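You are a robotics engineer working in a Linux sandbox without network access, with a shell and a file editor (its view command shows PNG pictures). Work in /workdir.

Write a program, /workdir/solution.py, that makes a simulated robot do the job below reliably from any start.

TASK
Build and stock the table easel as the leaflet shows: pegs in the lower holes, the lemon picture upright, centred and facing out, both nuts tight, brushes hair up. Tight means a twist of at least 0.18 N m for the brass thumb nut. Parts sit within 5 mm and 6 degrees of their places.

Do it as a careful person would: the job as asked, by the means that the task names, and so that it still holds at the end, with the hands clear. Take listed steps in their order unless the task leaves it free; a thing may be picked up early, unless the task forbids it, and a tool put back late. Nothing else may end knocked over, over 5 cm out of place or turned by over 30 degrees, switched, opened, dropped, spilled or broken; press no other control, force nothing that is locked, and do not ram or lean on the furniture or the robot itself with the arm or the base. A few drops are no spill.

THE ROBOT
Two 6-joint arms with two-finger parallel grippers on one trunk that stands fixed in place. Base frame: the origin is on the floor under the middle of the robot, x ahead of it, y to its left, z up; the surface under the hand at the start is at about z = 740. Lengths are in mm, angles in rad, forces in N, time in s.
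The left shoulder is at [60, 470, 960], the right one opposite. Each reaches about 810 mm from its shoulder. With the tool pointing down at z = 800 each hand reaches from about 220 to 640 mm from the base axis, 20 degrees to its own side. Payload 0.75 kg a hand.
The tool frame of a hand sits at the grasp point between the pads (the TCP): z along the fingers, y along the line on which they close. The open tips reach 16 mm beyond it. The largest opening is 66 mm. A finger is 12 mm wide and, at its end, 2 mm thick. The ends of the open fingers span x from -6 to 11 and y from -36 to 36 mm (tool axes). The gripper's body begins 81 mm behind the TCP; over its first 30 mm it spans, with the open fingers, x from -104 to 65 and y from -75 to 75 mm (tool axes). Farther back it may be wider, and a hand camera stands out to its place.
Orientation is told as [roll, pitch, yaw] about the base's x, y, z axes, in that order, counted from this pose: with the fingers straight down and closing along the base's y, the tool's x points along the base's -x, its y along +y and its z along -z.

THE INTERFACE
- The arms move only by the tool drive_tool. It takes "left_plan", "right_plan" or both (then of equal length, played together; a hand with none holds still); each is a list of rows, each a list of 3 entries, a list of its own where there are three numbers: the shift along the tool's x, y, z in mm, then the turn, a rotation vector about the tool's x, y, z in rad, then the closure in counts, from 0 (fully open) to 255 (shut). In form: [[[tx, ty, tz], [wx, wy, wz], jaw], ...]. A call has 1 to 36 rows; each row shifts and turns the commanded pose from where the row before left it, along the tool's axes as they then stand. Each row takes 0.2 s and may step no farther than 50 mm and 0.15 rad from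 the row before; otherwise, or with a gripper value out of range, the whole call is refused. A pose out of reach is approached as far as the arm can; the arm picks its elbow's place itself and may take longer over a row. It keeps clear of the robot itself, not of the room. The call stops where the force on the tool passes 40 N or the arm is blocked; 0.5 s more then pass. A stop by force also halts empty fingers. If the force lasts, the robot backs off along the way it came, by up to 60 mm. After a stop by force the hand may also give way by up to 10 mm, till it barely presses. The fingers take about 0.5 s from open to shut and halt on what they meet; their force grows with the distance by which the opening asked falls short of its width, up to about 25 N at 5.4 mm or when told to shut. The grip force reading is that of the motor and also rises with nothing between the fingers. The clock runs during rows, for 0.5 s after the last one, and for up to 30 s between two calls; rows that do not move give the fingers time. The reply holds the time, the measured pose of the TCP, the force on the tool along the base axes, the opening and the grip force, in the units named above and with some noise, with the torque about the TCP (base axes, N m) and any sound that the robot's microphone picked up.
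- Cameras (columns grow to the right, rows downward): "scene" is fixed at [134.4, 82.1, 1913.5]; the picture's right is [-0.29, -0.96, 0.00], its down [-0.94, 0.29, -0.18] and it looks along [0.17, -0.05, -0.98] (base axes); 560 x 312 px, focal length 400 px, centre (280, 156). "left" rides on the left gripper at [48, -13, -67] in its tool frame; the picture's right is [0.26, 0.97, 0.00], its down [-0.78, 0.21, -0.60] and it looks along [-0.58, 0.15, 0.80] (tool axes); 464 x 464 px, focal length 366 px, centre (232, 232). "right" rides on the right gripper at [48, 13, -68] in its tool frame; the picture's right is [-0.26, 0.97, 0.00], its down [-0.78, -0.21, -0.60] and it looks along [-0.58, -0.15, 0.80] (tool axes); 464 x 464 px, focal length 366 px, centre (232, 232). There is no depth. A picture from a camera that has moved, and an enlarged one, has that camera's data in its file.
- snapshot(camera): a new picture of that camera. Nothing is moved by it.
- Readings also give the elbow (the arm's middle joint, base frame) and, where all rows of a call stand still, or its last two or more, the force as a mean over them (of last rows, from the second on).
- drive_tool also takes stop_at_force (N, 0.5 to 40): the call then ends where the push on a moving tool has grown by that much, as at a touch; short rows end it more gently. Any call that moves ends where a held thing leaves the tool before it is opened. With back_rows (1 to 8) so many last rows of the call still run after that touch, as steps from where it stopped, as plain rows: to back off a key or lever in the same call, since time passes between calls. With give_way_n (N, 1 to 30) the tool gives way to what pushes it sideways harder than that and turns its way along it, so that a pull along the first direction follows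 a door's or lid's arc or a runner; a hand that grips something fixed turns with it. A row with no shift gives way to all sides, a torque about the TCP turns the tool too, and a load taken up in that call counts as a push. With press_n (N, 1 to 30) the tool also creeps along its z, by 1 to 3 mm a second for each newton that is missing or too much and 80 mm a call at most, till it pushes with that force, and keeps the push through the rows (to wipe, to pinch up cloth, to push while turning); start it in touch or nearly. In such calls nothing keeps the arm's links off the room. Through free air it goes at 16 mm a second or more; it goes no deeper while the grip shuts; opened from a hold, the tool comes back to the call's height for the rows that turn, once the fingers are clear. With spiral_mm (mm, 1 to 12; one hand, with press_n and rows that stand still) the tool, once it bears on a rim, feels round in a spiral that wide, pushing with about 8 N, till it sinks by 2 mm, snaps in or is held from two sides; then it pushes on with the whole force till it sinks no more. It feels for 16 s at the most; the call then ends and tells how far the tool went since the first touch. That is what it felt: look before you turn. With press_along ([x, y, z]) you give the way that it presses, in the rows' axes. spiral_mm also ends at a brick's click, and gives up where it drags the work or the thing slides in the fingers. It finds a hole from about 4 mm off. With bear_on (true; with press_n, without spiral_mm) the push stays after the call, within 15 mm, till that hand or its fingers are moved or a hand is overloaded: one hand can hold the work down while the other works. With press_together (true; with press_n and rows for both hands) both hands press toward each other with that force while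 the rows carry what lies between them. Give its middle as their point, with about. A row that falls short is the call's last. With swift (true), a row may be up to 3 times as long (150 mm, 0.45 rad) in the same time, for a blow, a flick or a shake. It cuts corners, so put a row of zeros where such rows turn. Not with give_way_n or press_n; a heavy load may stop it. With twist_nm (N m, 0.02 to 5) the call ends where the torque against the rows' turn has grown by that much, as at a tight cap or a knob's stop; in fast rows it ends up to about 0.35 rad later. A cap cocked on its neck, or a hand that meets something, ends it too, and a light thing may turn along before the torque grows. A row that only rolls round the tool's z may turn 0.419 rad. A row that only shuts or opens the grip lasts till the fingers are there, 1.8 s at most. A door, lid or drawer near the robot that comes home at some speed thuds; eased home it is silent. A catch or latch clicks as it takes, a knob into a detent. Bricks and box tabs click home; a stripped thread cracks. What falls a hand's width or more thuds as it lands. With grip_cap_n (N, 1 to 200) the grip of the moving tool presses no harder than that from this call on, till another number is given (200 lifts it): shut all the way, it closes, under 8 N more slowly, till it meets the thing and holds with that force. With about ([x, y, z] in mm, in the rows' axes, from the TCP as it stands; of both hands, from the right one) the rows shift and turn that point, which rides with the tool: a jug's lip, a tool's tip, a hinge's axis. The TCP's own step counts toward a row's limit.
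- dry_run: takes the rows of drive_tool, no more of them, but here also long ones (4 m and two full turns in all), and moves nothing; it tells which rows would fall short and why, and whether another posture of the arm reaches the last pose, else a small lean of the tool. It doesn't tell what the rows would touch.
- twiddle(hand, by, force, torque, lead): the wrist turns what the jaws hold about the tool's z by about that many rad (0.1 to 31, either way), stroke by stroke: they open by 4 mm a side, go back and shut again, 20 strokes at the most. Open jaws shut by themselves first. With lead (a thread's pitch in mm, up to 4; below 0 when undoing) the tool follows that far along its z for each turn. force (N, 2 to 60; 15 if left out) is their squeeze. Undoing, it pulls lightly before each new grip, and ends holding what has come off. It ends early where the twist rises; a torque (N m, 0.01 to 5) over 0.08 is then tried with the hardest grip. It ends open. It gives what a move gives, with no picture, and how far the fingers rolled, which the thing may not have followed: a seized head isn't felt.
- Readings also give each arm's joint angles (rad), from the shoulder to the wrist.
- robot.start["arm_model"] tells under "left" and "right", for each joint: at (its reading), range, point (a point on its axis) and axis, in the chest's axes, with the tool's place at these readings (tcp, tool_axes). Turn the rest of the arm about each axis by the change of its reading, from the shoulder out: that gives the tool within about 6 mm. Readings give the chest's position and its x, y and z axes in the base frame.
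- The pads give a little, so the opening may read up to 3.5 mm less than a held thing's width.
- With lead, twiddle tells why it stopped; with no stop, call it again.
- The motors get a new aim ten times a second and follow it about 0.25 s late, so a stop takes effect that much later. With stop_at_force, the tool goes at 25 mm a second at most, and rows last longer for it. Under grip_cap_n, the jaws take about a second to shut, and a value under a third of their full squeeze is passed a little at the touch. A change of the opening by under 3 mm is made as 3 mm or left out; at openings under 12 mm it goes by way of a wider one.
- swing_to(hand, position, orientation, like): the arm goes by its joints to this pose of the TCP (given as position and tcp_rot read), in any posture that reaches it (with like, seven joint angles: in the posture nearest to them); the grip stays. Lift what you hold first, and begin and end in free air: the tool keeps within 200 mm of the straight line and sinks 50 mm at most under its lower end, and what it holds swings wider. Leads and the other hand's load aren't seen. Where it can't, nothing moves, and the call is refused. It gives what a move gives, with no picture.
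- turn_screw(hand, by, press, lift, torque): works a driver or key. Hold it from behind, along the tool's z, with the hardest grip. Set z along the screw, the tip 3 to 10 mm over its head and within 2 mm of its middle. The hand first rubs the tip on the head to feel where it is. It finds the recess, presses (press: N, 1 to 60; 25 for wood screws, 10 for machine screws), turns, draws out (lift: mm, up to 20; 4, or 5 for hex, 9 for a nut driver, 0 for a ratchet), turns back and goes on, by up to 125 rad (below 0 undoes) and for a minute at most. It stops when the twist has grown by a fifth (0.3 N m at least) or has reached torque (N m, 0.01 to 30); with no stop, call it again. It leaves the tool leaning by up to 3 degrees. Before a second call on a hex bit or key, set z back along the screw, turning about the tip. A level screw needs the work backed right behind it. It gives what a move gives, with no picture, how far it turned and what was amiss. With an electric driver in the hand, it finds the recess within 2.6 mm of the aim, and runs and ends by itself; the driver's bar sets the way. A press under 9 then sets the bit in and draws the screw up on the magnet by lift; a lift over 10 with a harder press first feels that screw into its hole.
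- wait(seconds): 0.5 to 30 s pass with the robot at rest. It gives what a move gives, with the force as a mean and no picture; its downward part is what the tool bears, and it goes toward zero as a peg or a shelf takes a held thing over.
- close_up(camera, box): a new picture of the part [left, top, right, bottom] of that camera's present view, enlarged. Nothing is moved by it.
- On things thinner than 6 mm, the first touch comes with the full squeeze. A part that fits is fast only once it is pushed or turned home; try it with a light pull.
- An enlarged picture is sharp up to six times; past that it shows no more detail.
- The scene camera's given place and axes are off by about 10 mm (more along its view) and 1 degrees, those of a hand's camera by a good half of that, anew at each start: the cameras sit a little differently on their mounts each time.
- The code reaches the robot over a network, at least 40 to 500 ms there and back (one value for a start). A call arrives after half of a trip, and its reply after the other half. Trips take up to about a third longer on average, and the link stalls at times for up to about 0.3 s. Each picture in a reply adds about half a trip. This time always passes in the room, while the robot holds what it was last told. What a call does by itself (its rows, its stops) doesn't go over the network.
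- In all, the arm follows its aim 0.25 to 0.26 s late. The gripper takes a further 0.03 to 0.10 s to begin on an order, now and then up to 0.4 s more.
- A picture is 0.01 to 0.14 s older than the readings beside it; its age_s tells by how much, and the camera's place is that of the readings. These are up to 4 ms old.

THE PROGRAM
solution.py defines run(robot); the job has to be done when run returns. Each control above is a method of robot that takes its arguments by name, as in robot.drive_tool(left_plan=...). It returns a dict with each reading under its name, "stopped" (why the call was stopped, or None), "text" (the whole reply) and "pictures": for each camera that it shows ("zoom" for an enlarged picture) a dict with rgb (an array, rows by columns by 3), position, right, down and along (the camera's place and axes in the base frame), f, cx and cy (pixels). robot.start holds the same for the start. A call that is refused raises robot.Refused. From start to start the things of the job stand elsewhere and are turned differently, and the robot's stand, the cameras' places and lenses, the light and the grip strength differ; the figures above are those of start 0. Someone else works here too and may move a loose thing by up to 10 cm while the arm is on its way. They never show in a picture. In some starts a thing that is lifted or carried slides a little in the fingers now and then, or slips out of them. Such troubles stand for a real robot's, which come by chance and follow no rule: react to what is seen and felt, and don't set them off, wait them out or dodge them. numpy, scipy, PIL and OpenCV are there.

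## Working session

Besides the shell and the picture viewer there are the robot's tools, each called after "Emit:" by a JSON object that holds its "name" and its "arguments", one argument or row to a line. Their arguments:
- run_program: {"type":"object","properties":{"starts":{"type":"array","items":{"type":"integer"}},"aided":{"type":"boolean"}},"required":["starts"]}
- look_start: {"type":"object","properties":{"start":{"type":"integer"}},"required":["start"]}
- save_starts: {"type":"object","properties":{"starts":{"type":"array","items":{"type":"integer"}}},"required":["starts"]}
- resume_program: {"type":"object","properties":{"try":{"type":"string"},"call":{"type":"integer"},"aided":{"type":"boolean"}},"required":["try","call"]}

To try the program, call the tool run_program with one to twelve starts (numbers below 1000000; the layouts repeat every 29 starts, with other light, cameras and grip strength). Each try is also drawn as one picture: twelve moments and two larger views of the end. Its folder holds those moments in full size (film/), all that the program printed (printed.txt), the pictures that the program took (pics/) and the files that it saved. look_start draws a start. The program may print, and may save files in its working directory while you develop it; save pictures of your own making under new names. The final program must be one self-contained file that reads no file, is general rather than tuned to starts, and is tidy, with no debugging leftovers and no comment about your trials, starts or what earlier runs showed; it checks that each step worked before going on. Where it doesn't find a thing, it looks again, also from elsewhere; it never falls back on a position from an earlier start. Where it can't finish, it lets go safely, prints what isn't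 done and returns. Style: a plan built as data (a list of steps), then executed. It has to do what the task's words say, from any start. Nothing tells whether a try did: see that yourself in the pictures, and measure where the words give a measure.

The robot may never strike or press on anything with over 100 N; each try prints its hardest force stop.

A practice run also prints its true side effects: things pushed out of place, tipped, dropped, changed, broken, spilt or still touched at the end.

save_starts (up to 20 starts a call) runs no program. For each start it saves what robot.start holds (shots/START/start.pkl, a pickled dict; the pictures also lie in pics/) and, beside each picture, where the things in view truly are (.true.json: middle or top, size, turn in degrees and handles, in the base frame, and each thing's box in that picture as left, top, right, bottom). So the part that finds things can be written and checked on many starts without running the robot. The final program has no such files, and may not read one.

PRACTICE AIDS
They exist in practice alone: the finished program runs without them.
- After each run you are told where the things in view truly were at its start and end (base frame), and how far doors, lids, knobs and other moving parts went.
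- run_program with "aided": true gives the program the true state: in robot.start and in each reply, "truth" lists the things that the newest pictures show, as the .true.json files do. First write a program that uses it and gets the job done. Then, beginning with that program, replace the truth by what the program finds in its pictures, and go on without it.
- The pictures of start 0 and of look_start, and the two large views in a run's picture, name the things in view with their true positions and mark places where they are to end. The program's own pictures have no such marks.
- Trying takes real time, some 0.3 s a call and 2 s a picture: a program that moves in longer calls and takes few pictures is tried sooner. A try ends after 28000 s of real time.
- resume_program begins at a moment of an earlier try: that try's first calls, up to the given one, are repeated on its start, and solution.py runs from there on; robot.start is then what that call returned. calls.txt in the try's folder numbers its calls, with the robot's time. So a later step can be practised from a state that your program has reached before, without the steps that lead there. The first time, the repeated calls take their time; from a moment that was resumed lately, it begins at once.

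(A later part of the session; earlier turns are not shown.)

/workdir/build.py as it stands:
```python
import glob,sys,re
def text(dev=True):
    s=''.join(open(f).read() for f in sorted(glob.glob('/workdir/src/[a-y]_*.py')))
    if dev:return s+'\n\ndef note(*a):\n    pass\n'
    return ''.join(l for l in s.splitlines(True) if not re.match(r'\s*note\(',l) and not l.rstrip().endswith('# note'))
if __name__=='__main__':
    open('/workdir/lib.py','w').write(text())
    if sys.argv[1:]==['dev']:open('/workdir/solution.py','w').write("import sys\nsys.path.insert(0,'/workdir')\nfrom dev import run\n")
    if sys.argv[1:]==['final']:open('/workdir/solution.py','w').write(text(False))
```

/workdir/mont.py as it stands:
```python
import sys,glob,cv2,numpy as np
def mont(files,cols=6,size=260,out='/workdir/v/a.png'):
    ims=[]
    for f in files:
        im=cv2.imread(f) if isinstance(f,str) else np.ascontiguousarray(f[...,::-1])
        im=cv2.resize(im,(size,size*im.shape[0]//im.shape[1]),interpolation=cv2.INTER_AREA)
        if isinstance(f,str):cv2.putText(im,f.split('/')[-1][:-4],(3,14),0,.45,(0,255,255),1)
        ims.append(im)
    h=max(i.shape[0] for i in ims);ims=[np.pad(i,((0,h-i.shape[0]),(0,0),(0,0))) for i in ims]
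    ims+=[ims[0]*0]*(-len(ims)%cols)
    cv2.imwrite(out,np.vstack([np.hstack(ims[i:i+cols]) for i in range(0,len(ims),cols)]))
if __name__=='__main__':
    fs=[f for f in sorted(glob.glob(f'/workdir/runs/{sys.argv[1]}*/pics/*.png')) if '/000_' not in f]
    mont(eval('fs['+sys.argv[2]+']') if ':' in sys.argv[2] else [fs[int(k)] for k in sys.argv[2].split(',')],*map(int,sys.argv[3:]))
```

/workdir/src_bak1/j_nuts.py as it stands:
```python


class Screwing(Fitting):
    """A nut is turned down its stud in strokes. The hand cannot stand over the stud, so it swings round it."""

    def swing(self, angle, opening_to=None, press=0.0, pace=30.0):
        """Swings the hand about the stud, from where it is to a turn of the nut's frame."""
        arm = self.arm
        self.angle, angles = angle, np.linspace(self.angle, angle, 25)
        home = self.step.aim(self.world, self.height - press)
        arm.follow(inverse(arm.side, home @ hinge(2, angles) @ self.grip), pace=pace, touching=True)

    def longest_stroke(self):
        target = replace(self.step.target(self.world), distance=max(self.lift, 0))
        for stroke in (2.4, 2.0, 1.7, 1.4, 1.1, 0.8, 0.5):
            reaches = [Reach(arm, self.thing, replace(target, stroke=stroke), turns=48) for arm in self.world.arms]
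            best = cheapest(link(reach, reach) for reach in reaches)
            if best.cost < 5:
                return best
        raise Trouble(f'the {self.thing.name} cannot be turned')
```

```bash
cd /workdir; cat src/j_nuts.py src/k_plan.py
```

```text
# ---------------------------------------------------------------- the nuts

PITCH, TIGHT, RAIL_THICKNESS = 1.15, 0.35, 13.3


def round_stud(arm, seat, grip, start, end):
    """Postures that swing a hand clockwise round a stud, since it cannot stand over it and roll."""
    return inverse(arm.side, seat @ hinge(2, -np.linspace(start, end, 25)[1:]) @ grip)


class Threading(Fitting):
    """A nut is set on its stud and turned under a light push until the stud is in it."""

    def room_needed(self):
        turns = hinge(2, -np.linspace(0, self.step.stroke, 4))
        tools = self.step.aim(self.world) @ turns @ self.spin @ inv(self.thing.local)
        return super().room_needed() + [part for tool in tools for part in hand_at(self.arm, tool, WIDEST)]

    def swing(self, angle):
        seat, grip = self.step.aim(self.world, self.step.entry - 3.5), self.spin @ inv(self.thing.local)
        self.arm.follow(round_stud(self.arm, seat, grip, 0, angle), pace=25, touching=True)
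        self.spin = self.spin @ turn(Z, -angle)
        self.thing.loosen(0.3)

    def bear_on(self):
        self.push(self.step.entry - 3, 2)
        self.swing(self.step.stroke)
        self.watch()
        if self.lift > self.step.entry - 3:
            self.swing(-self.step.stroke)

    def sink(self):
        return True


class Tightening:
    """A nut is run down its stud in strokes, until the torque tells twice that it is tight."""

    def __init__(self, world, step):
        self.world, self.step, self.nut = world, step, world[step.thing]
        self.nut.put(self.nut.T, doubt(2, 0.01), world['rail'])
        self.nut.play = self.nut.covariance([1, 1, 0.7, 0.006, 0.006, 0.001], self.nut.T)
        self.stroke, self.carry, self.grip = self.longest_stroke()
        self.arm = self.carry.arm

    @property
    def seat(self):
        return pose(self.step.aim(self.world)[:3, :3], self.nut.T[:3, 3])

    @property
    def lift(self):
        return move(inv(self.world['rail'].T), self.nut.T[:3, 3])[2] - RAIL_THICKNESS

    def longest_stroke(self):
        lift, choices = np.clip(self.lift, 0, self.step.entry), []
        seated = self.seat @ shift(0, 0, -lift)
        for stroke in (2.4, 2.0, 1.7, 1.4, 1.1, 0.8, 0.6, 0.4):
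            target = Target(seated @ shift(0, 0, 1.5), seated[:3, 2], lift, stroke=stroke)
            reaches = [Reach(arm, self.nut, target, turns=48) for arm in self.world.arms]
            choices.append((stroke, cheapest(link(reach, reach) for reach in reaches)))
        stroke, carry = min(choices, key=lambda choice: choice[1].cost + 6 / choice[0])
        note('strokes', [(s, c.cost) for s, c in choices], stroke)
        if carry.cost == np.inf:
            raise Trouble(f'the {self.nut.name} cannot be turned')
        return stroke, carry, inv(seated) @ carry.pick.tool

    def watch(self):
        for share in (1, 2, 3):
            self.nut.loosen(share)
            self.world['rail'].loosen(share)
            seen = self.world.look(self.arm.camera, [self.world['rail'], self.nut])
            note('  see', list(seen.values()), self.nut.quality, self.world['rail'].quality, self.lift, self.step.lift(self.world))
            if seen[self.nut]:
                return
        raise Trouble(f'the {self.nut.name} is not seen on its stud')

    def begin(self):
        arm = self.arm
        if arm_clearance(arm, arm.q[None], [(self.nut.shape, self.nut.T)])[0] < 15:
            withdraw(arm, self.carry.pick.opening)
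        park(self.world.other(arm))
        arm.open(self.carry.pick.opening)
        travel_to(arm, backed(self.seat @ self.grip, RETREAT))
        self.watch()
        arm.settle(self.seat @ self.grip, -6 * arm.T[:3, 2], 2)
        self.watch()

    def turn(self, angle):
        """Makes a stroke, lets go and swings back. True if the torque ended the stroke."""
        arm, seat, resisted = self.arm, self.seat, False
        start = gap(arm.T, seat @ self.grip)  # note
        arm.shut(200)
        if not -5 < arm.width - self.carry.width < 2.5:
            raise Trouble(f'the {self.nut.name} was not grasped well')
        grip = inv(seat) @ arm.T
        try:
            arm.follow(round_stud(arm, seat, grip, 0, angle), pace=40 if self.lift > 1.5 else 25, touching=True,
                       twist_nm=TIGHT)
        except Stopped as stop:
            resisted, angle = 'torque' in str(stop), -heading((inv(seat) @ arm.T @ inv(grip))[:3, 0])
        note('stroke', self.lift, resisted, angle, start[:3], gap(arm.T, seat @ turn(Z, -angle) @ grip)[:3])
        self.nut.local = self.nut.local @ shift(0, 0, -PITCH * angle / (2 * np.pi))
        arm.open(min(self.carry.pick.opening, 46))
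        arm.follow(round_stud(arm, self.seat, self.grip, angle, 0.08), round_stud(arm, self.seat, self.grip, 0.08, 0),
                   pace=(60, 12))
        return resisted

    def run(self):
        try:
            self.begin()
            stops = 0
            for count in range(int(2 * np.pi * self.step.entry / PITCH / self.stroke)):
                resisted = self.turn(min(self.stroke, 0.6) if stops else self.stroke)
                if resisted or count % 3 == 2:
                    self.watch()
                stops = stops + 1 if resisted and self.lift < 2 else 0
                if stops == 2:
                    return
            raise Trouble(f'the {self.nut.name} does not get tight')
        finally:
            withdraw(self.arm, self.carry.pick.opening)


# ---------------------------------------------------------------- centring the canvas

FINGERTIPS = np.array([3.7, 0.0, 16.0])


def nudging_postures(arm, point, way, length):
    """Postures, the easiest first, in which shut fingers are at a point and can push along a way from there."""
    random, count = arm.world.random, 3000
    tools = swing(Z, way) @ hinge(2, random.uniform(-np.pi, np.pi, count)) @ hinge(1, random.uniform(0, 1.5, count))
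    tools = shift(point) @ tools @ hinge(2, random.uniform(-np.pi, np.pi, count)) @ shift(-FINGERTIPS)
    postures, ends = inverse(arm.side, tools), inverse(arm.side, shift(length * way) @ tools)
    ease = np.minimum(np.minimum(slack(postures), slack(ends)), 0.35) + 0.15 * tools[:, :3, 2] @ way
    order = np.argsort(-ease)[:300]
    order = order[np.minimum(slack(postures[order]), slack(ends[order])) > 0.05]
    return postures[order], ends[order]


class Centring:
    """The canvas creeps while the nuts are turned; shut fingers slide it back to the middle of the ledge."""

    def __init__(self, world, step):
        self.world, self.step, self.canvas = world, step, world[step.thing]
        self.things = [world['base'], world['ledge'], self.canvas]

    @property
    def offset(self):
        return np.mean([move(inv(middle), self.canvas.middle)[1]
                        for middle in (self.world['ledge'].T, self.world['base'].T @ EASEL)])

    def watch(self, arm):
        self.canvas.play = self.canvas.covariance([0.3, 4, 0.1, 0.003, 0.01, 0.01], self.canvas.T)
        self.canvas.loosen()
        seen = self.world.look(arm.camera, self.things)[self.canvas]
        note('  canvas', seen, self.canvas.quality, self.offset)
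        return seen

    def view(self, arm, beside=()):
        """Takes a camera to where it sees the front of the canvas."""
        for _ in range(3):
            postures = viewpoints(arm, self.canvas.middle, (280, 460), (0.5, 1.5), 4000)
            postures = postures[(forward(arm.side, postures) @ arm.camera.local)[:, :3, 2] @ self.canvas.T[:3, 0] > 0.5]
            postures = postures[arm_clearance(arm, postures, list(beside)) > 20]
            if reach_any(arm, postures) and self.watch(arm):
                return
        raise Trouble('the canvas is not seen on the easel')

    def slide(self):
        world, side, length = self.world, np.sign(self.offset), abs(self.offset) + 14
        way = -side * self.canvas.T[:3, 1]
        for arm in world.arms[::int(side)]:
            starts, ends = nudging_postures(arm, move(self.canvas.T, (-1, side * 104, 50)), way, length)
            clear = arm_clearance(arm, ends, world.placed([self.canvas]), 0) > 5
            park(world.other(arm))
            arm.open(0)
            if reach_any(arm, starts[clear], 8):
                break
        else:
            raise Trouble('the canvas cannot be pushed')
        observer, start, pushed = world.other(arm), arm.T, 9.0
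        self.watch(arm)
        self.view(observer, arm.placed())
        while side * self.offset > 1 and pushed < length + 16:
            pushed += np.clip(side * self.offset * 0.7, 1.5, 6)
            arm.go(shift(pushed * way) @ start, 2, touching=True)
            self.watch(observer)
        arm.go(start, 6)

    def run(self):
        self.view(nearer_arm(self.world, self.canvas.middle))
        for _ in range(3):
            if abs(self.offset) > 2:
                self.slide()


# ---------------------------------------------------------------- the plan

BOTH, FLAT, RAIL_TOP = tuple(POSTS), np.eye(4), POST_LENGTH + 13.1
PEG_PLACES = {name: shift(11, y, PEG_HOLE) @ turn(Y, -np.pi / 2) for name, y in POSTS.items()}
WELL_PLACES = {colour: shift(*at, PLATE_Z + 1) for colour, at in WELLS.items()}
PLAN = [
    Step('upright 1', Fitting, EASEL, shift(0, -70, 0), SOCKET_DEPTH + 15, SOCKET_DEPTH, 0.9),
    Step('upright 2', Fitting, EASEL, shift(0, 70, 0), SOCKET_DEPTH + 15, SOCKET_DEPTH, 0.9),
    Step('peg 1', Fitting, EASEL, PEG_PLACES['upright 1'], 35, 18, 0.9, BOTH[:1], out=(-1, 0, 0)),
    Step('peg 2', Fitting, EASEL, PEG_PLACES['upright 2'], 35, 18, 0.9, BOTH[1:], out=(-1, 0, 0)),
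    Step('ledge', Fitting, EASEL, shift(0, 0, 62.3), STUD_TOP - 50, POST_LENGTH - 62.3, 1.3, BOTH),
    Step('canvas', Fitting, EASEL, shift(-15.5, 0, 76.5), 25, 7, 1.8, BOTH, out=(-0.25, 0, 1), slant=0.14),
    Step('clamp', Fitting, EASEL, shift(0, 0, 198), STUD_TOP - 186, POST_LENGTH - 206, 1.3, BOTH),
    Step('rail', Fitting, EASEL, shift(0, 0, POST_LENGTH), 38, STUD_TOP - POST_LENGTH, 0.9, BOTH),
    Step('nut 1', Threading, EASEL, shift(0, -70, RAIL_TOP), 27, 12.2, 0.6, BOTH[:1], stroke=0.7),
    Step('nut 1', Tightening, EASEL, shift(0, -70, RAIL_TOP), 27, 12.2, 0.6, BOTH[:1]),
    Step('nut 2', Threading, EASEL, shift(0, 70, RAIL_TOP), 27, 12.2, 0.6, BOTH[1:], stroke=0.7),
    Step('nut 2', Tightening, EASEL, shift(0, 70, RAIL_TOP), 27, 12.2, 0.6, BOTH[1:]),
    Step('canvas', Centring, EASEL, shift(-15.5, 0, 76.5), 25, 7, 1.8, BOTH),
    Step('green pot', Fitting, FLAT, WELL_PLACES['green'], 34, 19, 0.7),
    Step('yellow pot', Fitting, FLAT, WELL_PLACES['yellow'], 34, 19, 0.7),
    Step('cup', Fitting, FLAT, WELL_PLACES['teal'], 34, 19, 1.5),
    Step('red brush', Fitting, FLAT, WELL_PLACES['red'], 34, 19, 1.5),
    Step('blue brush', Fitting, FLAT, WELL_PLACES['blue'], 34, 19, 1.5)]
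FITTINGS = [step for step in PLAN if issubclass(step.skill, Fitting)]
TWINS = {'upright 1': 'upright 2', 'peg 1': 'peg 2', 'nut 1': 'nut 2'}
MIDDLE = (-150, 150)


def imagined(world, moves=()):
    """A copy of the world in which some things have been moved."""
    dream = copy.deepcopy(world, {id(world.robot): world.robot})
    for name, T in moves:
        dream.relocate(dream[name], T)
    return dream


def rehearse(dream, last=None):
    """Goes through the plan in an imagined world; gives the steps whose things cannot be fetched."""
    blocked = []
    for step in FITTINGS[:last]:
        if step.thing not in dream.done:
            if plan_fetch(dream, dream[step.thing], step.target(dream)).cost == np.inf:
                blocked.append(step.thing)
            dream.relocate(dream[step.thing], step.home(dream))
    return blocked


def deal_twins(world):
    """Gives like things to those of their places that are reached more easily."""
    dream = imagined(world)
    for step, following in zip(FITTINGS, FITTINGS[1:]):
        if TWINS.get(step.thing) == following.thing and step.thing not in world.done:
            costs = np.array([[min(plan_fetch(dream, dream[one.thing], other.target(dream)).cost, 50)
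                               for other in (step, following)] for one in (step, following)])
            note('twins', step.thing, costs.ravel())
            if costs.trace() > costs[::-1].trace() + 0.5:
                for each in (world, dream):
                    each.swap(step.thing, following.thing)
        if step.thing not in world.done:
            dream.relocate(dream[step.thing], step.home(dream))


def unblocking(world, blocked, name):
    """A carry, of the named thing or of the canvas, after which fewer things are blocked."""
    order = [step.thing for step in FITTINGS]
    for thing, ys in ((world[name], MIDDLE), (world['canvas'], (-800, world['base'].T[1, 3] - 330))):
        last = max(order.index(name), order.index(thing.name)) + 1
        for carry in plan_moves(world, thing, ys)[:5]:
            if set(rehearse(imagined(world, [(thing.name, carry.target.T)]), last)) <= set(blocked) - {name}:
                return thing, carry
    return None


def make_room(world):
    """Moves what would be out of reach, or in the way, when the easel stands."""
    blocked = rehearse(imagined(world))
    note('blocked', blocked)
    for name in list(blocked):
        found = unblocking(world, blocked, name)
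        if found:
            bring(*found)
            blocked.remove(name)
    deal_twins(world)


def bring(thing, carry):
    take(thing, carry)
    set_down(carry.arm, carry.target)


def fetch(world, step):
    """Gets a thing into a hand that can take it to its place."""
    thing = world[step.thing]
    for _ in range(7):
        if not thing.found:
            sweep(world, [thing], thing.last_seen)
        arm, target = world.holder_of(thing), step.target(world)
        if arm and reach_as_held(arm, target).station(0).cost < np.inf:
            return arm
        carry = plan_fetch(world, thing, target)
        if carry.target is target:
            take(thing, carry)
        elif carry.cost < np.inf:
            bring(thing, carry)
        elif arm:
            put_aside(arm)
        else:
            for carry in plan_moves(world, thing, MIDDLE)[:1]:
                bring(thing, carry)
        note(world)
    raise Trouble(f'the {thing.name} could not be got hold of')


def put_aside(arm):
    places = [on_table(T) for T in free_places(arm.world, arm.load, 40, (-500, 500))]
    set_down(arm, min(places, key=lambda place: reach_as_held(arm, place, 12).station(0).cost))


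def check(world, step):
    """Looks whether a thing sits in its place."""
    thing = world[step.thing]
    note('astray', thing.name, step.astray(world))


def recover(world):
    """Notes what a hand has lost."""
    for arm in world.arms:
        if arm.load and arm.width < arm.held_width - 5:
            arm.load.lose()
            arm.load = None


def carry_out(world, step, attempts=2):
    for _ in range(attempts):
        try:
            step.skill(world, step).run()
            check(world, step)
            world.done.append(step.thing)
            return
        except Trouble as trouble:
            print(f'{step.thing}: {trouble}')
            note('TROUBLE', trouble)
            recover(world)
    raise Trouble(f'the {step.thing} could not be put in its place')
```

```bash
cd /workdir; python3 build.py dev; cat solution.py
```

```text
import sys
sys.path.insert(0,'/workdir')
from dev import run
```

Emit:
{"name": "resume_program", "arguments": {
  "try": "031_start4",
  "call": 729,
  "aided": true
}}

```text
start 4: the program ran to its end; ended at 2340 s after 412 calls; force stops 0; side effects: ez pot green is still touched; picture: runs/035_start4/film.png
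truly, at the start (base frame, mm): easel upright middle [433.0, 320.0, 747.0], turned -92.0 degrees; easel upright middle [436.0, 370.0, 747.0], turned -91.0 degrees; canvas ledge middle [417.0, 532.0, 750.0], turned 167.0 degrees; small lemon canvas middle [578.0, -238.0, 811.0], turned -85.0 degrees; canvas clamp middle [364.0, -142.0, 750.0], turned 73.0 degrees; easel head rail middle [514.0, 421.0, 747.0], turned -6.0 degrees; teal water cup middle [364.0, -309.0, 768.0], turned 74.0 degrees; little yellow pot middle [387.0, 42.0, 760.0], turned 170.0 degrees; little green pot middle [268.0, -161.0, 760.0], turned -36.0 degrees; short red brush middle [488.0, -291.0, 819.0], turned -86.0 degrees; short blue brush middle [485.0, -251.0, 819.0], turned -86.0 degrees; brass thumb nut middle [291.0, 61.0, 748.0], turned 170.0 degrees; brass thumb nut middle [469.0, -400.0, 748.0], turned 95.0 degrees; peg holder middle [484.0, -231.0, 752.0], turned -86.0 degrees; canvas holder middle [578.0, -238.0, 752.0], turned -85.0 degrees; easel base middle [514.0, 100.0, 767.0], turned -90.0 degrees
truly, at the end (base frame, mm): easel upright middle [542.0, 80.0, 889.0], turned -90.0 degrees; ledge peg middle [514.0, 80.0, 816.0], turned 86.0 degrees; canvas ledge middle [522.0, 150.0, 832.0], turned -90.0 degrees; small lemon canvas middle [528.0, 148.0, 901.0], turned -90.0 degrees; canvas clamp middle [547.0, 149.0, 965.0], turned -90.0 degrees; easel head rail middle [563.0, 150.0, 998.0], turned -90.0 degrees; teal water cup middle [364.0, -309.0, 768.0], turned 74.0 degrees; little yellow pot middle [387.0, 42.0, 760.0], turned 170.0 degrees; little green pot middle [461.0, -49.0, 804.0], turned -9.0 degrees; short red brush middle [488.0, -291.0, 819.0], turned -86.0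 degrees; short blue brush middle [485.0, -251.0, 819.0], turned -86.0 degrees; brass thumb nut middle [564.0, 80.0, 1013.0], turned -143.0 degrees; brass thumb nut middle [469.0, -400.0, 748.0], turned 95.0 degrees; easel base middle [514.0, 100.0, 767.0], turned -90.0 degrees; peg holder middle [484.0, -231.0, 752.0], turned -86.0 degrees; canvas holder middle [577.0, -238.0, 752.0], turned -85.0 degrees
green pot: the green pot is not seen in the hand
green pot: the green pot is not seen in the hand
FAILED Trouble('the green pot could not be put in its place')
```

```bash
cd /workdir; cat runs/035_start4/log.txt | cut -c1-220
```

```text
c730 p0 CHECKPOINT 8 t=1446.1 1446.1_0.44_0.47 rows 0 wall 1 cpu 1
c730 p0 strokes [[2.40 inf] [2.00 inf] [1.70 2.04] [1.40 1.66] [1.10 1.29] [0.80 1.24] [0.60 0.55] [0.40 0.39]] 1.70
c737 p1   see [True False] 0.22 0.58 3.89 5.06
c738 p2   see [True False] 0.21 0.68 3.89 4.87
c739 p3   see [True True] 0.53 0.69 4.91 5.96
c744 p4   see [True True] 0.83 0.91 4.55 5.59
c745 p4 CHECKPOINT 13 t=1476.6 1476.6_0.87_-0.90 rows 92 wall 22 cpu 3
c748 p5 stroke 4.55 False 1.70 (-2.62 -0.73 -1.21) (-1.66 0.30 1.36)
c751 p6   see [True False] 0.44 0.88 4.28 5.12
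c752 p7   see [True True] 0.84 0.85 4.39 5.14
c755 p8 stroke 4.39 False 1.70 (-1.60 -0.30 2.22) (-1.33 0.49 2.36)
c758 p9   see [True True] 0.84 0.88 4.17 4.89
c761 p10 stroke 4.17 False 1.70 (-0.04 -1.02 -0.35) (0.29 1.81 0.35)
c764 p11   see [True True] 0.84 0.87 3.96 4.42
c767 p12 stroke 3.96 False 1.70 (2.09 -3.54 0.45) (-0.19 0.37 0.60)
c770 p13   see [True True] 0.76 0.86 3.91 4.39
c773 p14 stroke 3.91 False 1.70 (2.69 -2.33 0.97) (-0.67 -1.51 2.24)
c776 p15   see [True True] 0.80 0.86 3.60 3.88
c779 p16 stroke 3.60 False 1.70 (0.33 0.61 1.98) (-0.72 -1.73 1.53)
c782 p17   see [True True] 0.81 0.86 3.51 3.83
c785 p18 stroke 3.51 False 1.70 (2.62 -1.70 1.44) (-0.93 -2.55 3.00)
c788 p19   see [True True] 0.74 0.84 3.05 3.43
c791 p20 stroke 3.05 False 1.70 (-0.77 -0.39 -2.64) (0.19 -1.79 2.77)
c794 p21     jolt rail [0.72 0.78]
c794 p21   see [True True] 0.72 0.86 2.59 3.05
c797 p22 stroke 2.59 False 1.70 (-3.73 2.35 1.11) (0.43 0.97 2.23)
c800 p23     jolt rail [0.49 0.74]
c800 p23   see [True True] 0.57 0.82 2.26 2.52
c803 p24 stroke 2.26 False 1.70 (1.50 1.12 2.85) (0.60 0.57 -0.52)
c806 p25   see [True True] 0.50 0.75 1.55 1.90
c809 p26 stroke 1.55 False 1.70 (3.72 2.56 5.09) (1.03 -1.67 0.20)
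c812 p27   see [True True] 0.83 0.79 1.60 1.99
c815 p28 stroke 1.60 False 1.70 (0.79 -1.84 -3.44) (0.04 -0.25 0.69)
c818 p29   see [True True] 0.80 0.84 1.35 1.71
c822 p30 stroke 1.35 False 1.70 (-2.93 3.03 0.29) (2.30 1.60 -0.47)
c825 p31   see [True True] 0.71 0.63 0.55 1.07
c829 p32 stroke 0.55 False 1.70 (-2.68 1.78 -1.76) (0.88 1.86 1.00)
c832 p33     jolt rail [0.57 0.78]
c832 p33     jolt nut 1 [0.69 0.70]
c832 p33   see [True True] 0.78 0.86 0.72 1.03
c835 p34 stroke 0.72 False 1.19 (4.00 -4.39 -0.55) (0.34 1.80 0.12)
c838 p35   see [True True] 0.81 0.91 0.03 0.34
c840 p36 CHECKPOINT 13 t=1746.4 1746.4_0.87_-0.90 rows 1079 wall 387 cpu 5
c843 p37    open 0.15 (0.11 0.10) (4.70 -5.20 1.80) (-2.09 0.32 -2.66 0.25 -0.00 0.01) 0.00
c845 p37    open 0.30 (0.07 0.10) (2.00 -4.00 -0.20) (0.20 -0.74 -0.78 -0.10 0.17 -0.00) 0.10
c847 p37    open 0.45 (0.06 0.02) (3.60 -4.50 2.40) (-0.77 0.87 -2.65 0.06 0.10 0.06) 0.10
c849 p38 open turned 0.00 of 25.78
c854 p39    shut 0.15 (0.06 0.07) (3.70 -4.90 1.30) (0.26 -1.36 -0.68 0.09 -0.13 -0.09) 32.70
c856 p39    shut 0.30 (-0.06 -0.02) (3.40 -2.80 0.00) (-0.32 -0.94 -1.81 0.20 0.06 0.18) 33.20
c858 p39    shut 0.45 (0.05 0.00) (2.00 -2.20 0.50) (0.57 -0.73 -0.27 0.21 0.00 0.03) 33.00
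c860 p40 shut turned 27.00 of 25.78
c862 p41   see [True True] 0.83 0.82 -0.21 0.08
c866 p42    shut 0.15 (0.07 0.04) (3.90 -4.30 1.60) (0.54 0.72 -0.80 0.16 0.02 0.12) 32.70
c868 p42    shut 0.30 (0.10 0.09) (3.00 -2.70 0.90) (0.77 0.43 -0.47 0.00 0.22 0.04) 32.60
c870 p42    shut 0.45 (-0.01 -0.01) (-0.60 -0.80 -0.50) (0.24 0.79 0.33 -0.09 0.35 -0.11) 33.80
c872 p43 shut turned 26.00 of 25.78
c874 p44   see [True True] 0.85 0.78 -0.20 0.07
c878 p45    shut 0.15 (0.11 0.13) (2.90 -4.70 2.10) (0.80 -0.10 -0.39 -0.07 0.34 -0.09) 32.80
c880 p45    shut 0.30 (0.08 0.10) (1.10 -1.80 1.00) (-0.49 -0.16 -0.28 0.17 0.14 -0.06) 33.20
c882 p45    shut 0.45 (0.07 0.06) (3.60 -4.30 1.70) (-0.30 0.20 -0.34 -0.08 0.23 -0.25) 32.70
c884 p46 shut turned 25.00 of 25.78
c886 p47   see [True True] 0.64 0.80 0.59 0.94
c890 p48    shut 0.15 (-0.08 -0.06) (-3.30 3.20 -0.90) (1.21 -1.39 0.45 0.10 -0.08 0.22) 32.90
c892 p48    shut 0.30 (0.11 0.10) (4.50 -5.50 2.10) (1.55 -1.12 -0.42 -0.11 0.06 0.06) 32.20
c894 p48    shut 0.45 (0.07 0.03) (-0.10 0.70 -0.50) (0.42 -0.12 0.84 -0.06 0.16 0.10) 32.70
c896 p49 shut turned 17.00 of 25.78
c898 p50   see [True True] 0.85 0.83 0.71 0.88
c902 p51    shut 0.15 (0.19 0.15) (2.20 -2.60 1.80) (-0.26 -0.18 0.19 0.09 0.02 0.25) 33.10
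c904 p51    shut 0.30 (0.20 0.17) (2.90 -3.20 2.20) (0.02 -1.22 -0.45 0.19 -0.05 0.29) 33.20
c906 p51    shut 0.45 (0.31 0.22) (2.30 -3.20 1.00) (0.58 -1.51 0.07 0.02 -0.01 0.16) 32.70
c908 p52 shut turned 13.00 of 25.78
c910 p53   see [True True] 0.80 0.79 0.62 1.00
c914 p54    shut 0.15 (0.13 0.10) (-1.30 0.90 -1.10) (-0.42 0.42 -0.28 0.30 -0.05 0.09) 33.30
c916 p54    shut 0.30 (0.32 0.22) (1.70 -1.70 1.10) (-0.10 0.90 -0.08 0.23 0.07 0.15) 32.30
c918 p54    shut 0.45 (0.11 0.07) (-2.70 1.30 0.20) (0.33 -0.06 0.94 -0.16 0.08 0.16) 33.20
c920 p55 shut turned 4.00 of 25.78
c922 p56   see [True True] 0.82 0.82 0.69 0.93
c926 p57    shut 0.15 (0.18 0.19) (4.00 -4.80 1.30) (0.20 1.04 0.01 -0.13 0.06 0.19) 31.30
c928 p57    shut 0.30 (0.36 0.32) (2.20 -4.40 1.30) (-0.60 1.52 -0.15 0.02 -0.01 0.03) 32.00
c930 p57    shut 0.45 (0.15 0.09) (1.60 -2.90 -0.30) (0.27 1.04 -0.64 0.11 0.15 0.17) 33.40
c932 p58 shut turned 3.00 of 25.78
c934 p59   see [True True] 0.78 0.90 0.60 0.84
c938 p60    shut 0.15 (0.13 0.17) (2.80 -4.70 2.80) (0.05 0.72 -0.71 -0.03 0.10 -0.07) 31.50
c940 p60    shut 0.30 (0.12 0.09) (-3.40 2.30 -1.10) (-1.40 0.16 1.04 0.14 -0.00 0.12) 32.00
c942 p60    shut 0.45 (0.14 0.08) (-1.80 0.00 -0.30) (-1.12 -0.07 -0.22 0.09 -0.04 0.25) 32.00
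c944 p61 shut turned 2.00 of 25.78
c946 p62   see [True True] 0.79 0.85 0.64 0.93
c947 p62 CHECKPOINT 13 t=1929.4 1929.4_0.87_-0.90 rows 1554 wall 644 cpu 7
c949 p62 stroke 0.64 False 0.40 (-1.36 -0.34 0.04) (0.05 -0.36 -0.30)
c952 p63   see [True True] 0.89 0.85 0.64 0.82
c952 p63 STAIR 0.10 False [[[562.00 80.00 1013.00] -142.00]] [[[514.00 100.00 767.00] -90.00]]
c954 p63 stroke 0.64 False 0.40 (0.34 1.74 -2.72) (0.38 -0.40 -1.21)
c957 p64   see [True True] 0.77 0.90 0.58 0.67
c957 p64 STAIR 0.15 False [[[563.00 80.00 1013.00] -142.00]] [[[514.00 100.00 767.00] -90.00]]
c959 p64 stroke 0.58 False 0.40 (-1.32 2.08 0.77) (0.25 -1.85 0.35)
c962 p65   see [True True] 0.78 0.79 0.51 0.76
c962 p65 STAIR 0.20 False [[[564.00 80.00 1013.00] -142.00]] [[[514.00 100.00 767.00] -90.00]]
c964 p65 stroke 0.51 False 0.40 (-0.77 -0.54 -0.45) (-0.63 0.43 -0.51)
c967 p66   see [True True] 0.85 0.83 0.59 0.74
c967 p66 STAIR 0.25 False [[[564.00 80.00 1013.00] -142.00]] [[[514.00 100.00 767.00] -90.00]]
c969 p66 stroke 0.59 False 0.40 (0.34 -0.09 1.30) (-0.13 -0.17 -0.98)
c972 p67   see [True True] 0.85 0.83 0.65 0.81
c972 p67 STAIR 0.30 False [[[564.00 80.00 1013.00] -143.00]] [[[514.00 100.00 767.00] -90.00]]
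c975 p67 CHECKPOINT 13 t=1988.5 1988.5_0.93_-0.90 rows 1722 wall 715 cpu 8
c975 p67 STEP green pot Fitting
c975 p67 take green pot right 1.40 lean 0 open 59.50 pad (-0.00 -0.00 32.00) along (-0.17 -0.04 -0.98) fitted
c979 p68     jolt ledge [0.58 0.62]
c979 p68     jolt green pot [0.48 0.75]
c979 p68 hover True 0.83 (-1.46 -0.40 -5.67 -0.02 -0.02 0.00)
c981 p69     jolt green pot [0.50 0.62]
c981 p69 near True 0.70 (-1.60 -0.83 -3.95 -0.02 -0.02 0.00)
c982 p69 at (-0.44 -0.55 0.24 -0.00 0.00 0.00)
c983 p69 shut 29.90 31.50 (-1.07 -1.13 0.24 -0.00 -0.00 0.00)
c985 p70 held True 0.78 29.90 (-1.18 -0.97 -1.26 0.99 -0.48 0.00)
c986 p70 CHECKPOINT 13 t=2010.8 2010.8_-0.88_1.01 rows 1781 wall 735 cpu 9
c989 p71 views 30 (0.34 0.36 0.36 0.37)
c994 p74     jolt green pot [0.48 0.49 0.43]
c994 p74 watch lift 39.1 miss 1.81 (-0.66 -1.69 0.00 -2.25 -0.33 -1.23) [0.57 0.92] ++x
c995 p74   align 1 21.31 0.65
c997 p76 watch lift 20.5 miss 0.86 (-0.76 -0.39 0.00 -0.07 0.38 -0.64) [0.40 0.84] x+
c997 p76 views 30 (0.25 0.26 0.27 0.27)
c1002 p79 watch lift 21.7 miss 0.26 (-0.01 0.12 0.00 0.03 0.34 -0.66) [0.23 0.69] xxx
c1002 p79 views 30 (0.82 0.90 0.90 0.93)
c1006 p82 watch lift 19.1 miss 0.40 (0.30 -0.27 0.00 0.09 -0.90 -0.19) [0.41 0.77] +xx
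c1007 p82 push 13.50 15.54 (3.04 3.54 0.17 2.40 -3.37 0.36)
c1009 p84 watch lift 18.1 miss 3.61 (2.60 2.57 0.00 4.57 0.18 -0.22) [0.55 0.66] +x
c1013 p84   align 4 23.02 0.34
c1015 p86 watch lift 22.3 miss 1.10 (-0.96 -0.54 0.00 -0.07 0.08 -0.04) [0.21 0.72] xx
c1015 p86 views 30 (0.35 0.38 0.41 0.46)
c1021 p89 watch lift 23.0 miss 0.76 (-0.35 -0.68 0.00 -0.07 0.06 -0.10) [0.08 0.76] xxx
c1021 p89 views 30 (0.88 0.99 1.08 1.10)
c1025 p92 watch lift 24.7 miss 2.43 (-2.08 -1.26 0.00 -1.24 3.03 0.38) [0.49 0.79] ++x
c1026 p92   align 1 21.54 0.64
c1027 p92 push 13.50 17.78 (2.72 8.63 -3.05 -2.17 6.11 -0.06)
c1031 p92   align 4 20.17 1.32
c1031 p92 views 30 (1.43 1.49 1.51 1.70)
c1035 p95 watch lift 19.2 miss 1.51 (-0.30 1.48 0.00 3.43 -0.80 0.41) [0.55 0.77] ++x
c1037 p95   align 2 22.22 0.29
c1038 p95 push 13.50 17.46 (2.49 7.44 -0.95 -2.79 -3.00 -0.48)
c1042 p95   align 4 17.86 2.26
c1044 p97 watch lift 17.4 miss 2.03 (-0.92 -1.80 0.00 0.06 -0.30 -0.25) [0.48 0.76] +x
c1048 p97   align 4 22.84 2.40
c1049 p97 push 13.50 16.94 (0.32 5.69 0.07 4.72 3.20 -1.56)
c1053 p97   align 4 23.73 2.73
c1055 p99 watch lift 24.0 miss 2.82 (2.75 0.61 0.00 -0.75 0.36 0.04) [0.35 0.77] x+
c1055 p99 views 30 (0.34 0.36 0.37 0.37)
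c1059 p102 watch lift 23.6 miss 2.78 (2.61 0.97 0.00 -0.89 0.10 0.11) [0.33 0.79] xx+
c1059 p102 views 30 (0.77 0.88 0.90 0.94)
c1064 p105 watch lift 23.6 miss 2.49 (2.04 1.43 0.00 -0.87 0.11 0.16) [0.35 0.85] xxx
c1064 p105 views 30 (0.95 1.00 1.01 1.04)
c1069 p108 watch lift 23.7 miss 2.35 (1.65 1.68 0.00 -0.86 0.12 0.19) [0.33 0.78] xxx
c1069 p108 TROUBLE the green pot is not seen in the hand
c1077 p109 down (-0.28 0.03 1.47 -0.00 -0.00 -0.00)
c1080 p110 left True 0.88 (1.55 1.11 0.07 0.00 0.00 -0.00)
c1081 p110 CHECKPOINT 13 t=2218.6 2218.6_-0.89_0.03 rows 2441 wall 1014 cpu 30
c1081 p110 take green pot right 1.20 lean 0 open 59.50 pad (0.00 0.00 32.00) along (-0.17 -0.04 -0.98) fitted
c1084 p111 hover True 0.95 (-0.51 0.03 -0.02 -0.00 0.00 0.00)
c1086 p112 near True 0.96 (-0.46 -0.05 -0.04 -0.00 0.00 0.00)
c1088 p112 at (-0.96 0.01 0.43 0.00 0.00 -0.00)
c1089 p112 shut 30.20 31.50 (-0.90 -0.62 0.77 0.00 -0.00 0.00)
c1091 p113 held True 0.85 30.20 (-0.85 -0.85 0.56 -0.26 -0.21 0.07)
c1092 p113 CHECKPOINT 13 t=2236.8 2236.8_-0.89_0.02 rows 2482 wall 1034 cpu 31
c1095 p114 views 30 (0.33 0.34 0.34 0.36)
c1100 p117     jolt green pot [0.48 0.57 0.31]
c1100 p117 watch lift 38.7 miss 0.92 (-0.74 -0.56 0.00 -1.16 -1.06 -0.48) [0.65 0.75] ++x
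c1104 p117   align 4 21.26 2.56
c1106 p119 watch lift 21.2 miss 2.52 (-0.17 2.52 0.00 0.46 -0.16 0.04) [0.47 0.70] +x
c1110 p119   align 4 22.45 1.23
c1111 p119 push 13.50 19.27 (-1.89 9.26 0.49 2.43 6.78 -0.13)
c1114 p119   align 3 21.89 0.54
c1116 p121 watch lift 20.8 miss 1.23 (-1.14 -0.48 0.00 -1.38 0.29 -0.51) [0.43 0.68] xx
c1116 p121 views 30 (0.28 0.28 0.29 0.29)
c1121 p124 watch lift 21.3 miss 1.37 (-1.34 -0.30 0.00 -1.37 0.32 -0.48) [0.38 0.77] xxx
c1121 p124 views 30 (0.81 0.91 0.93 0.97)
c1125 p127 watch lift 19.6 miss 3.22 (-1.22 2.98 0.00 1.77 1.03 -0.65) [0.52 0.73] +x+
c1126 p127   align 1 23.47 0.19
c1127 p127 push 13.50 16.52 (-0.33 2.07 5.87 0.77 -2.07 1.34)
c1129 p127   align 2 22.26 0.40
c1129 p127 views 30 (1.08 1.09 1.11 1.11)
c1133 p130 watch lift 19.7 miss 0.73 (-0.52 0.51 0.00 0.41 -0.20 -0.14) [0.24 0.79] xxx
c1133 p130 views 30 (0.75 0.88 0.89 0.89)
c1137 p133 watch lift 24.7 miss 2.68 (-2.36 -1.26 0.00 -1.73 1.26 0.18) [0.38 0.79] xx+
c1137 p133 views 30 (0.83 0.96 0.97 0.99)
c1141 p136 watch lift 24.8 miss 2.68 (-2.40 -1.20 0.00 -1.71 1.27 0.18) [0.31 0.81] xxx
c1141 p136 TROUBLE the green pot is not seen in the hand
c1141 p136 Traceback (most recent call last):
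  File "/workdir/dev.py", line 52, in run
    carry_out(w,step,2)
    ~~~~~~~~~^^^^^^^^^^
  File "/workdir/lib.py", line 2378, in carry_out
    raise Trouble(f'the {step.thing} could not be put in its place')
lib.Trouble: the green pot could not be put in its place
```

```bash
cd /workdir; cat ov.py; ls runs/035_start4 | tr '\n' ' ' | cut -c1-1800; python3 ov.py 035 978:1010 4 400
```

```text
import sys,glob
from mont import mont
fs=sorted(glob.glob(f'/workdir/runs/{sys.argv[1]}*/ov_*.jpg'))
num=lambda f:int(f[-8:-4]);a=sys.argv[2]
if ':' in a:
    lo,hi,*st=map(int,a.split(':'));fs=[f for f in fs if lo<=num(f)<=hi][::st[0] if st else 1]
else:fs=[min(fs,key=lambda f:abs(num(f)-int(k))) for k in a.split(',')]
mont(fs,*map(int,sys.argv[3:]))
calls.txt film film.png log.txt ov ov_0737.jpg ov_0738.jpg ov_0739.jpg ov_0744.jpg ov_0751.jpg ov_0752.jpg ov_0758.jpg ov_0764.jpg ov_0770.jpg ov_0776.jpg ov_0782.jpg ov_0788.jpg ov_0794.jpg ov_0800.jpg ov_0806.jpg ov_0812.jpg ov_0818.jpg ov_0825.jpg ov_0832.jpg ov_0838.jpg ov_0862.jpg ov_0874.jpg ov_0886.jpg ov_0898.jpg ov_0910.jpg ov_0922.jpg ov_0934.jpg ov_0946.jpg ov_0952.jpg ov_0957.jpg ov_0962.jpg ov_0967.jpg ov_0972.jpg ov_0979.jpg ov_0981.jpg ov_0985.jpg ov_0989.jpg ov_0992.jpg ov_0993.jpg ov_0994.jpg ov_0996.jpg ov_0997.jpg ov_1000.jpg ov_1001.jpg ov_1002.jpg ov_1004.jpg ov_1005.jpg ov_1006.jpg ov_1008.jpg ov_1009.jpg ov_1014.jpg ov_1015.jpg ov_1019.jpg ov_1020.jpg ov_1021.jpg ov_1023.jpg ov_1024.jpg ov_1025.jpg ov_1033.jpg ov_1034.jpg ov_1035.jpg ov_1043.jpg ov_1044.jpg ov_1054.jpg ov_1055.jpg ov_1057.jpg ov_1058.jpg ov_1059.jpg ov_1062.jpg ov_1063.jpg ov_1064.jpg ov_1067.jpg ov_1068.jpg ov_1069.jpg ov_1074.jpg ov_1080.jpg ov_1084.jpg ov_1086.jpg ov_1091.jpg ov_1095.jpg ov_1098.jpg ov_1099.jpg ov_1100.jpg ov_1105.jpg ov_1106.jpg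 ov_1115.jpg ov_1116.jpg ov_1119.jpg ov_1120.jpg ov_1121.jpg ov_1123.jpg ov_1124.jpg ov_1125.jpg ov_1131.jpg ov_1132.jpg ov_1133.jpg ov_1135.jpg ov_1136.jpg ov_1137.jpg ov_1139.jpg ov_1140.jpg ov_1141.jpg pics printed.txt rec1081.pkl rec1092.pkl rec730.pkl rec745.pkl rec840.pkl rec947.pkl rec975.pkl rec986.pkl solution.py 
```

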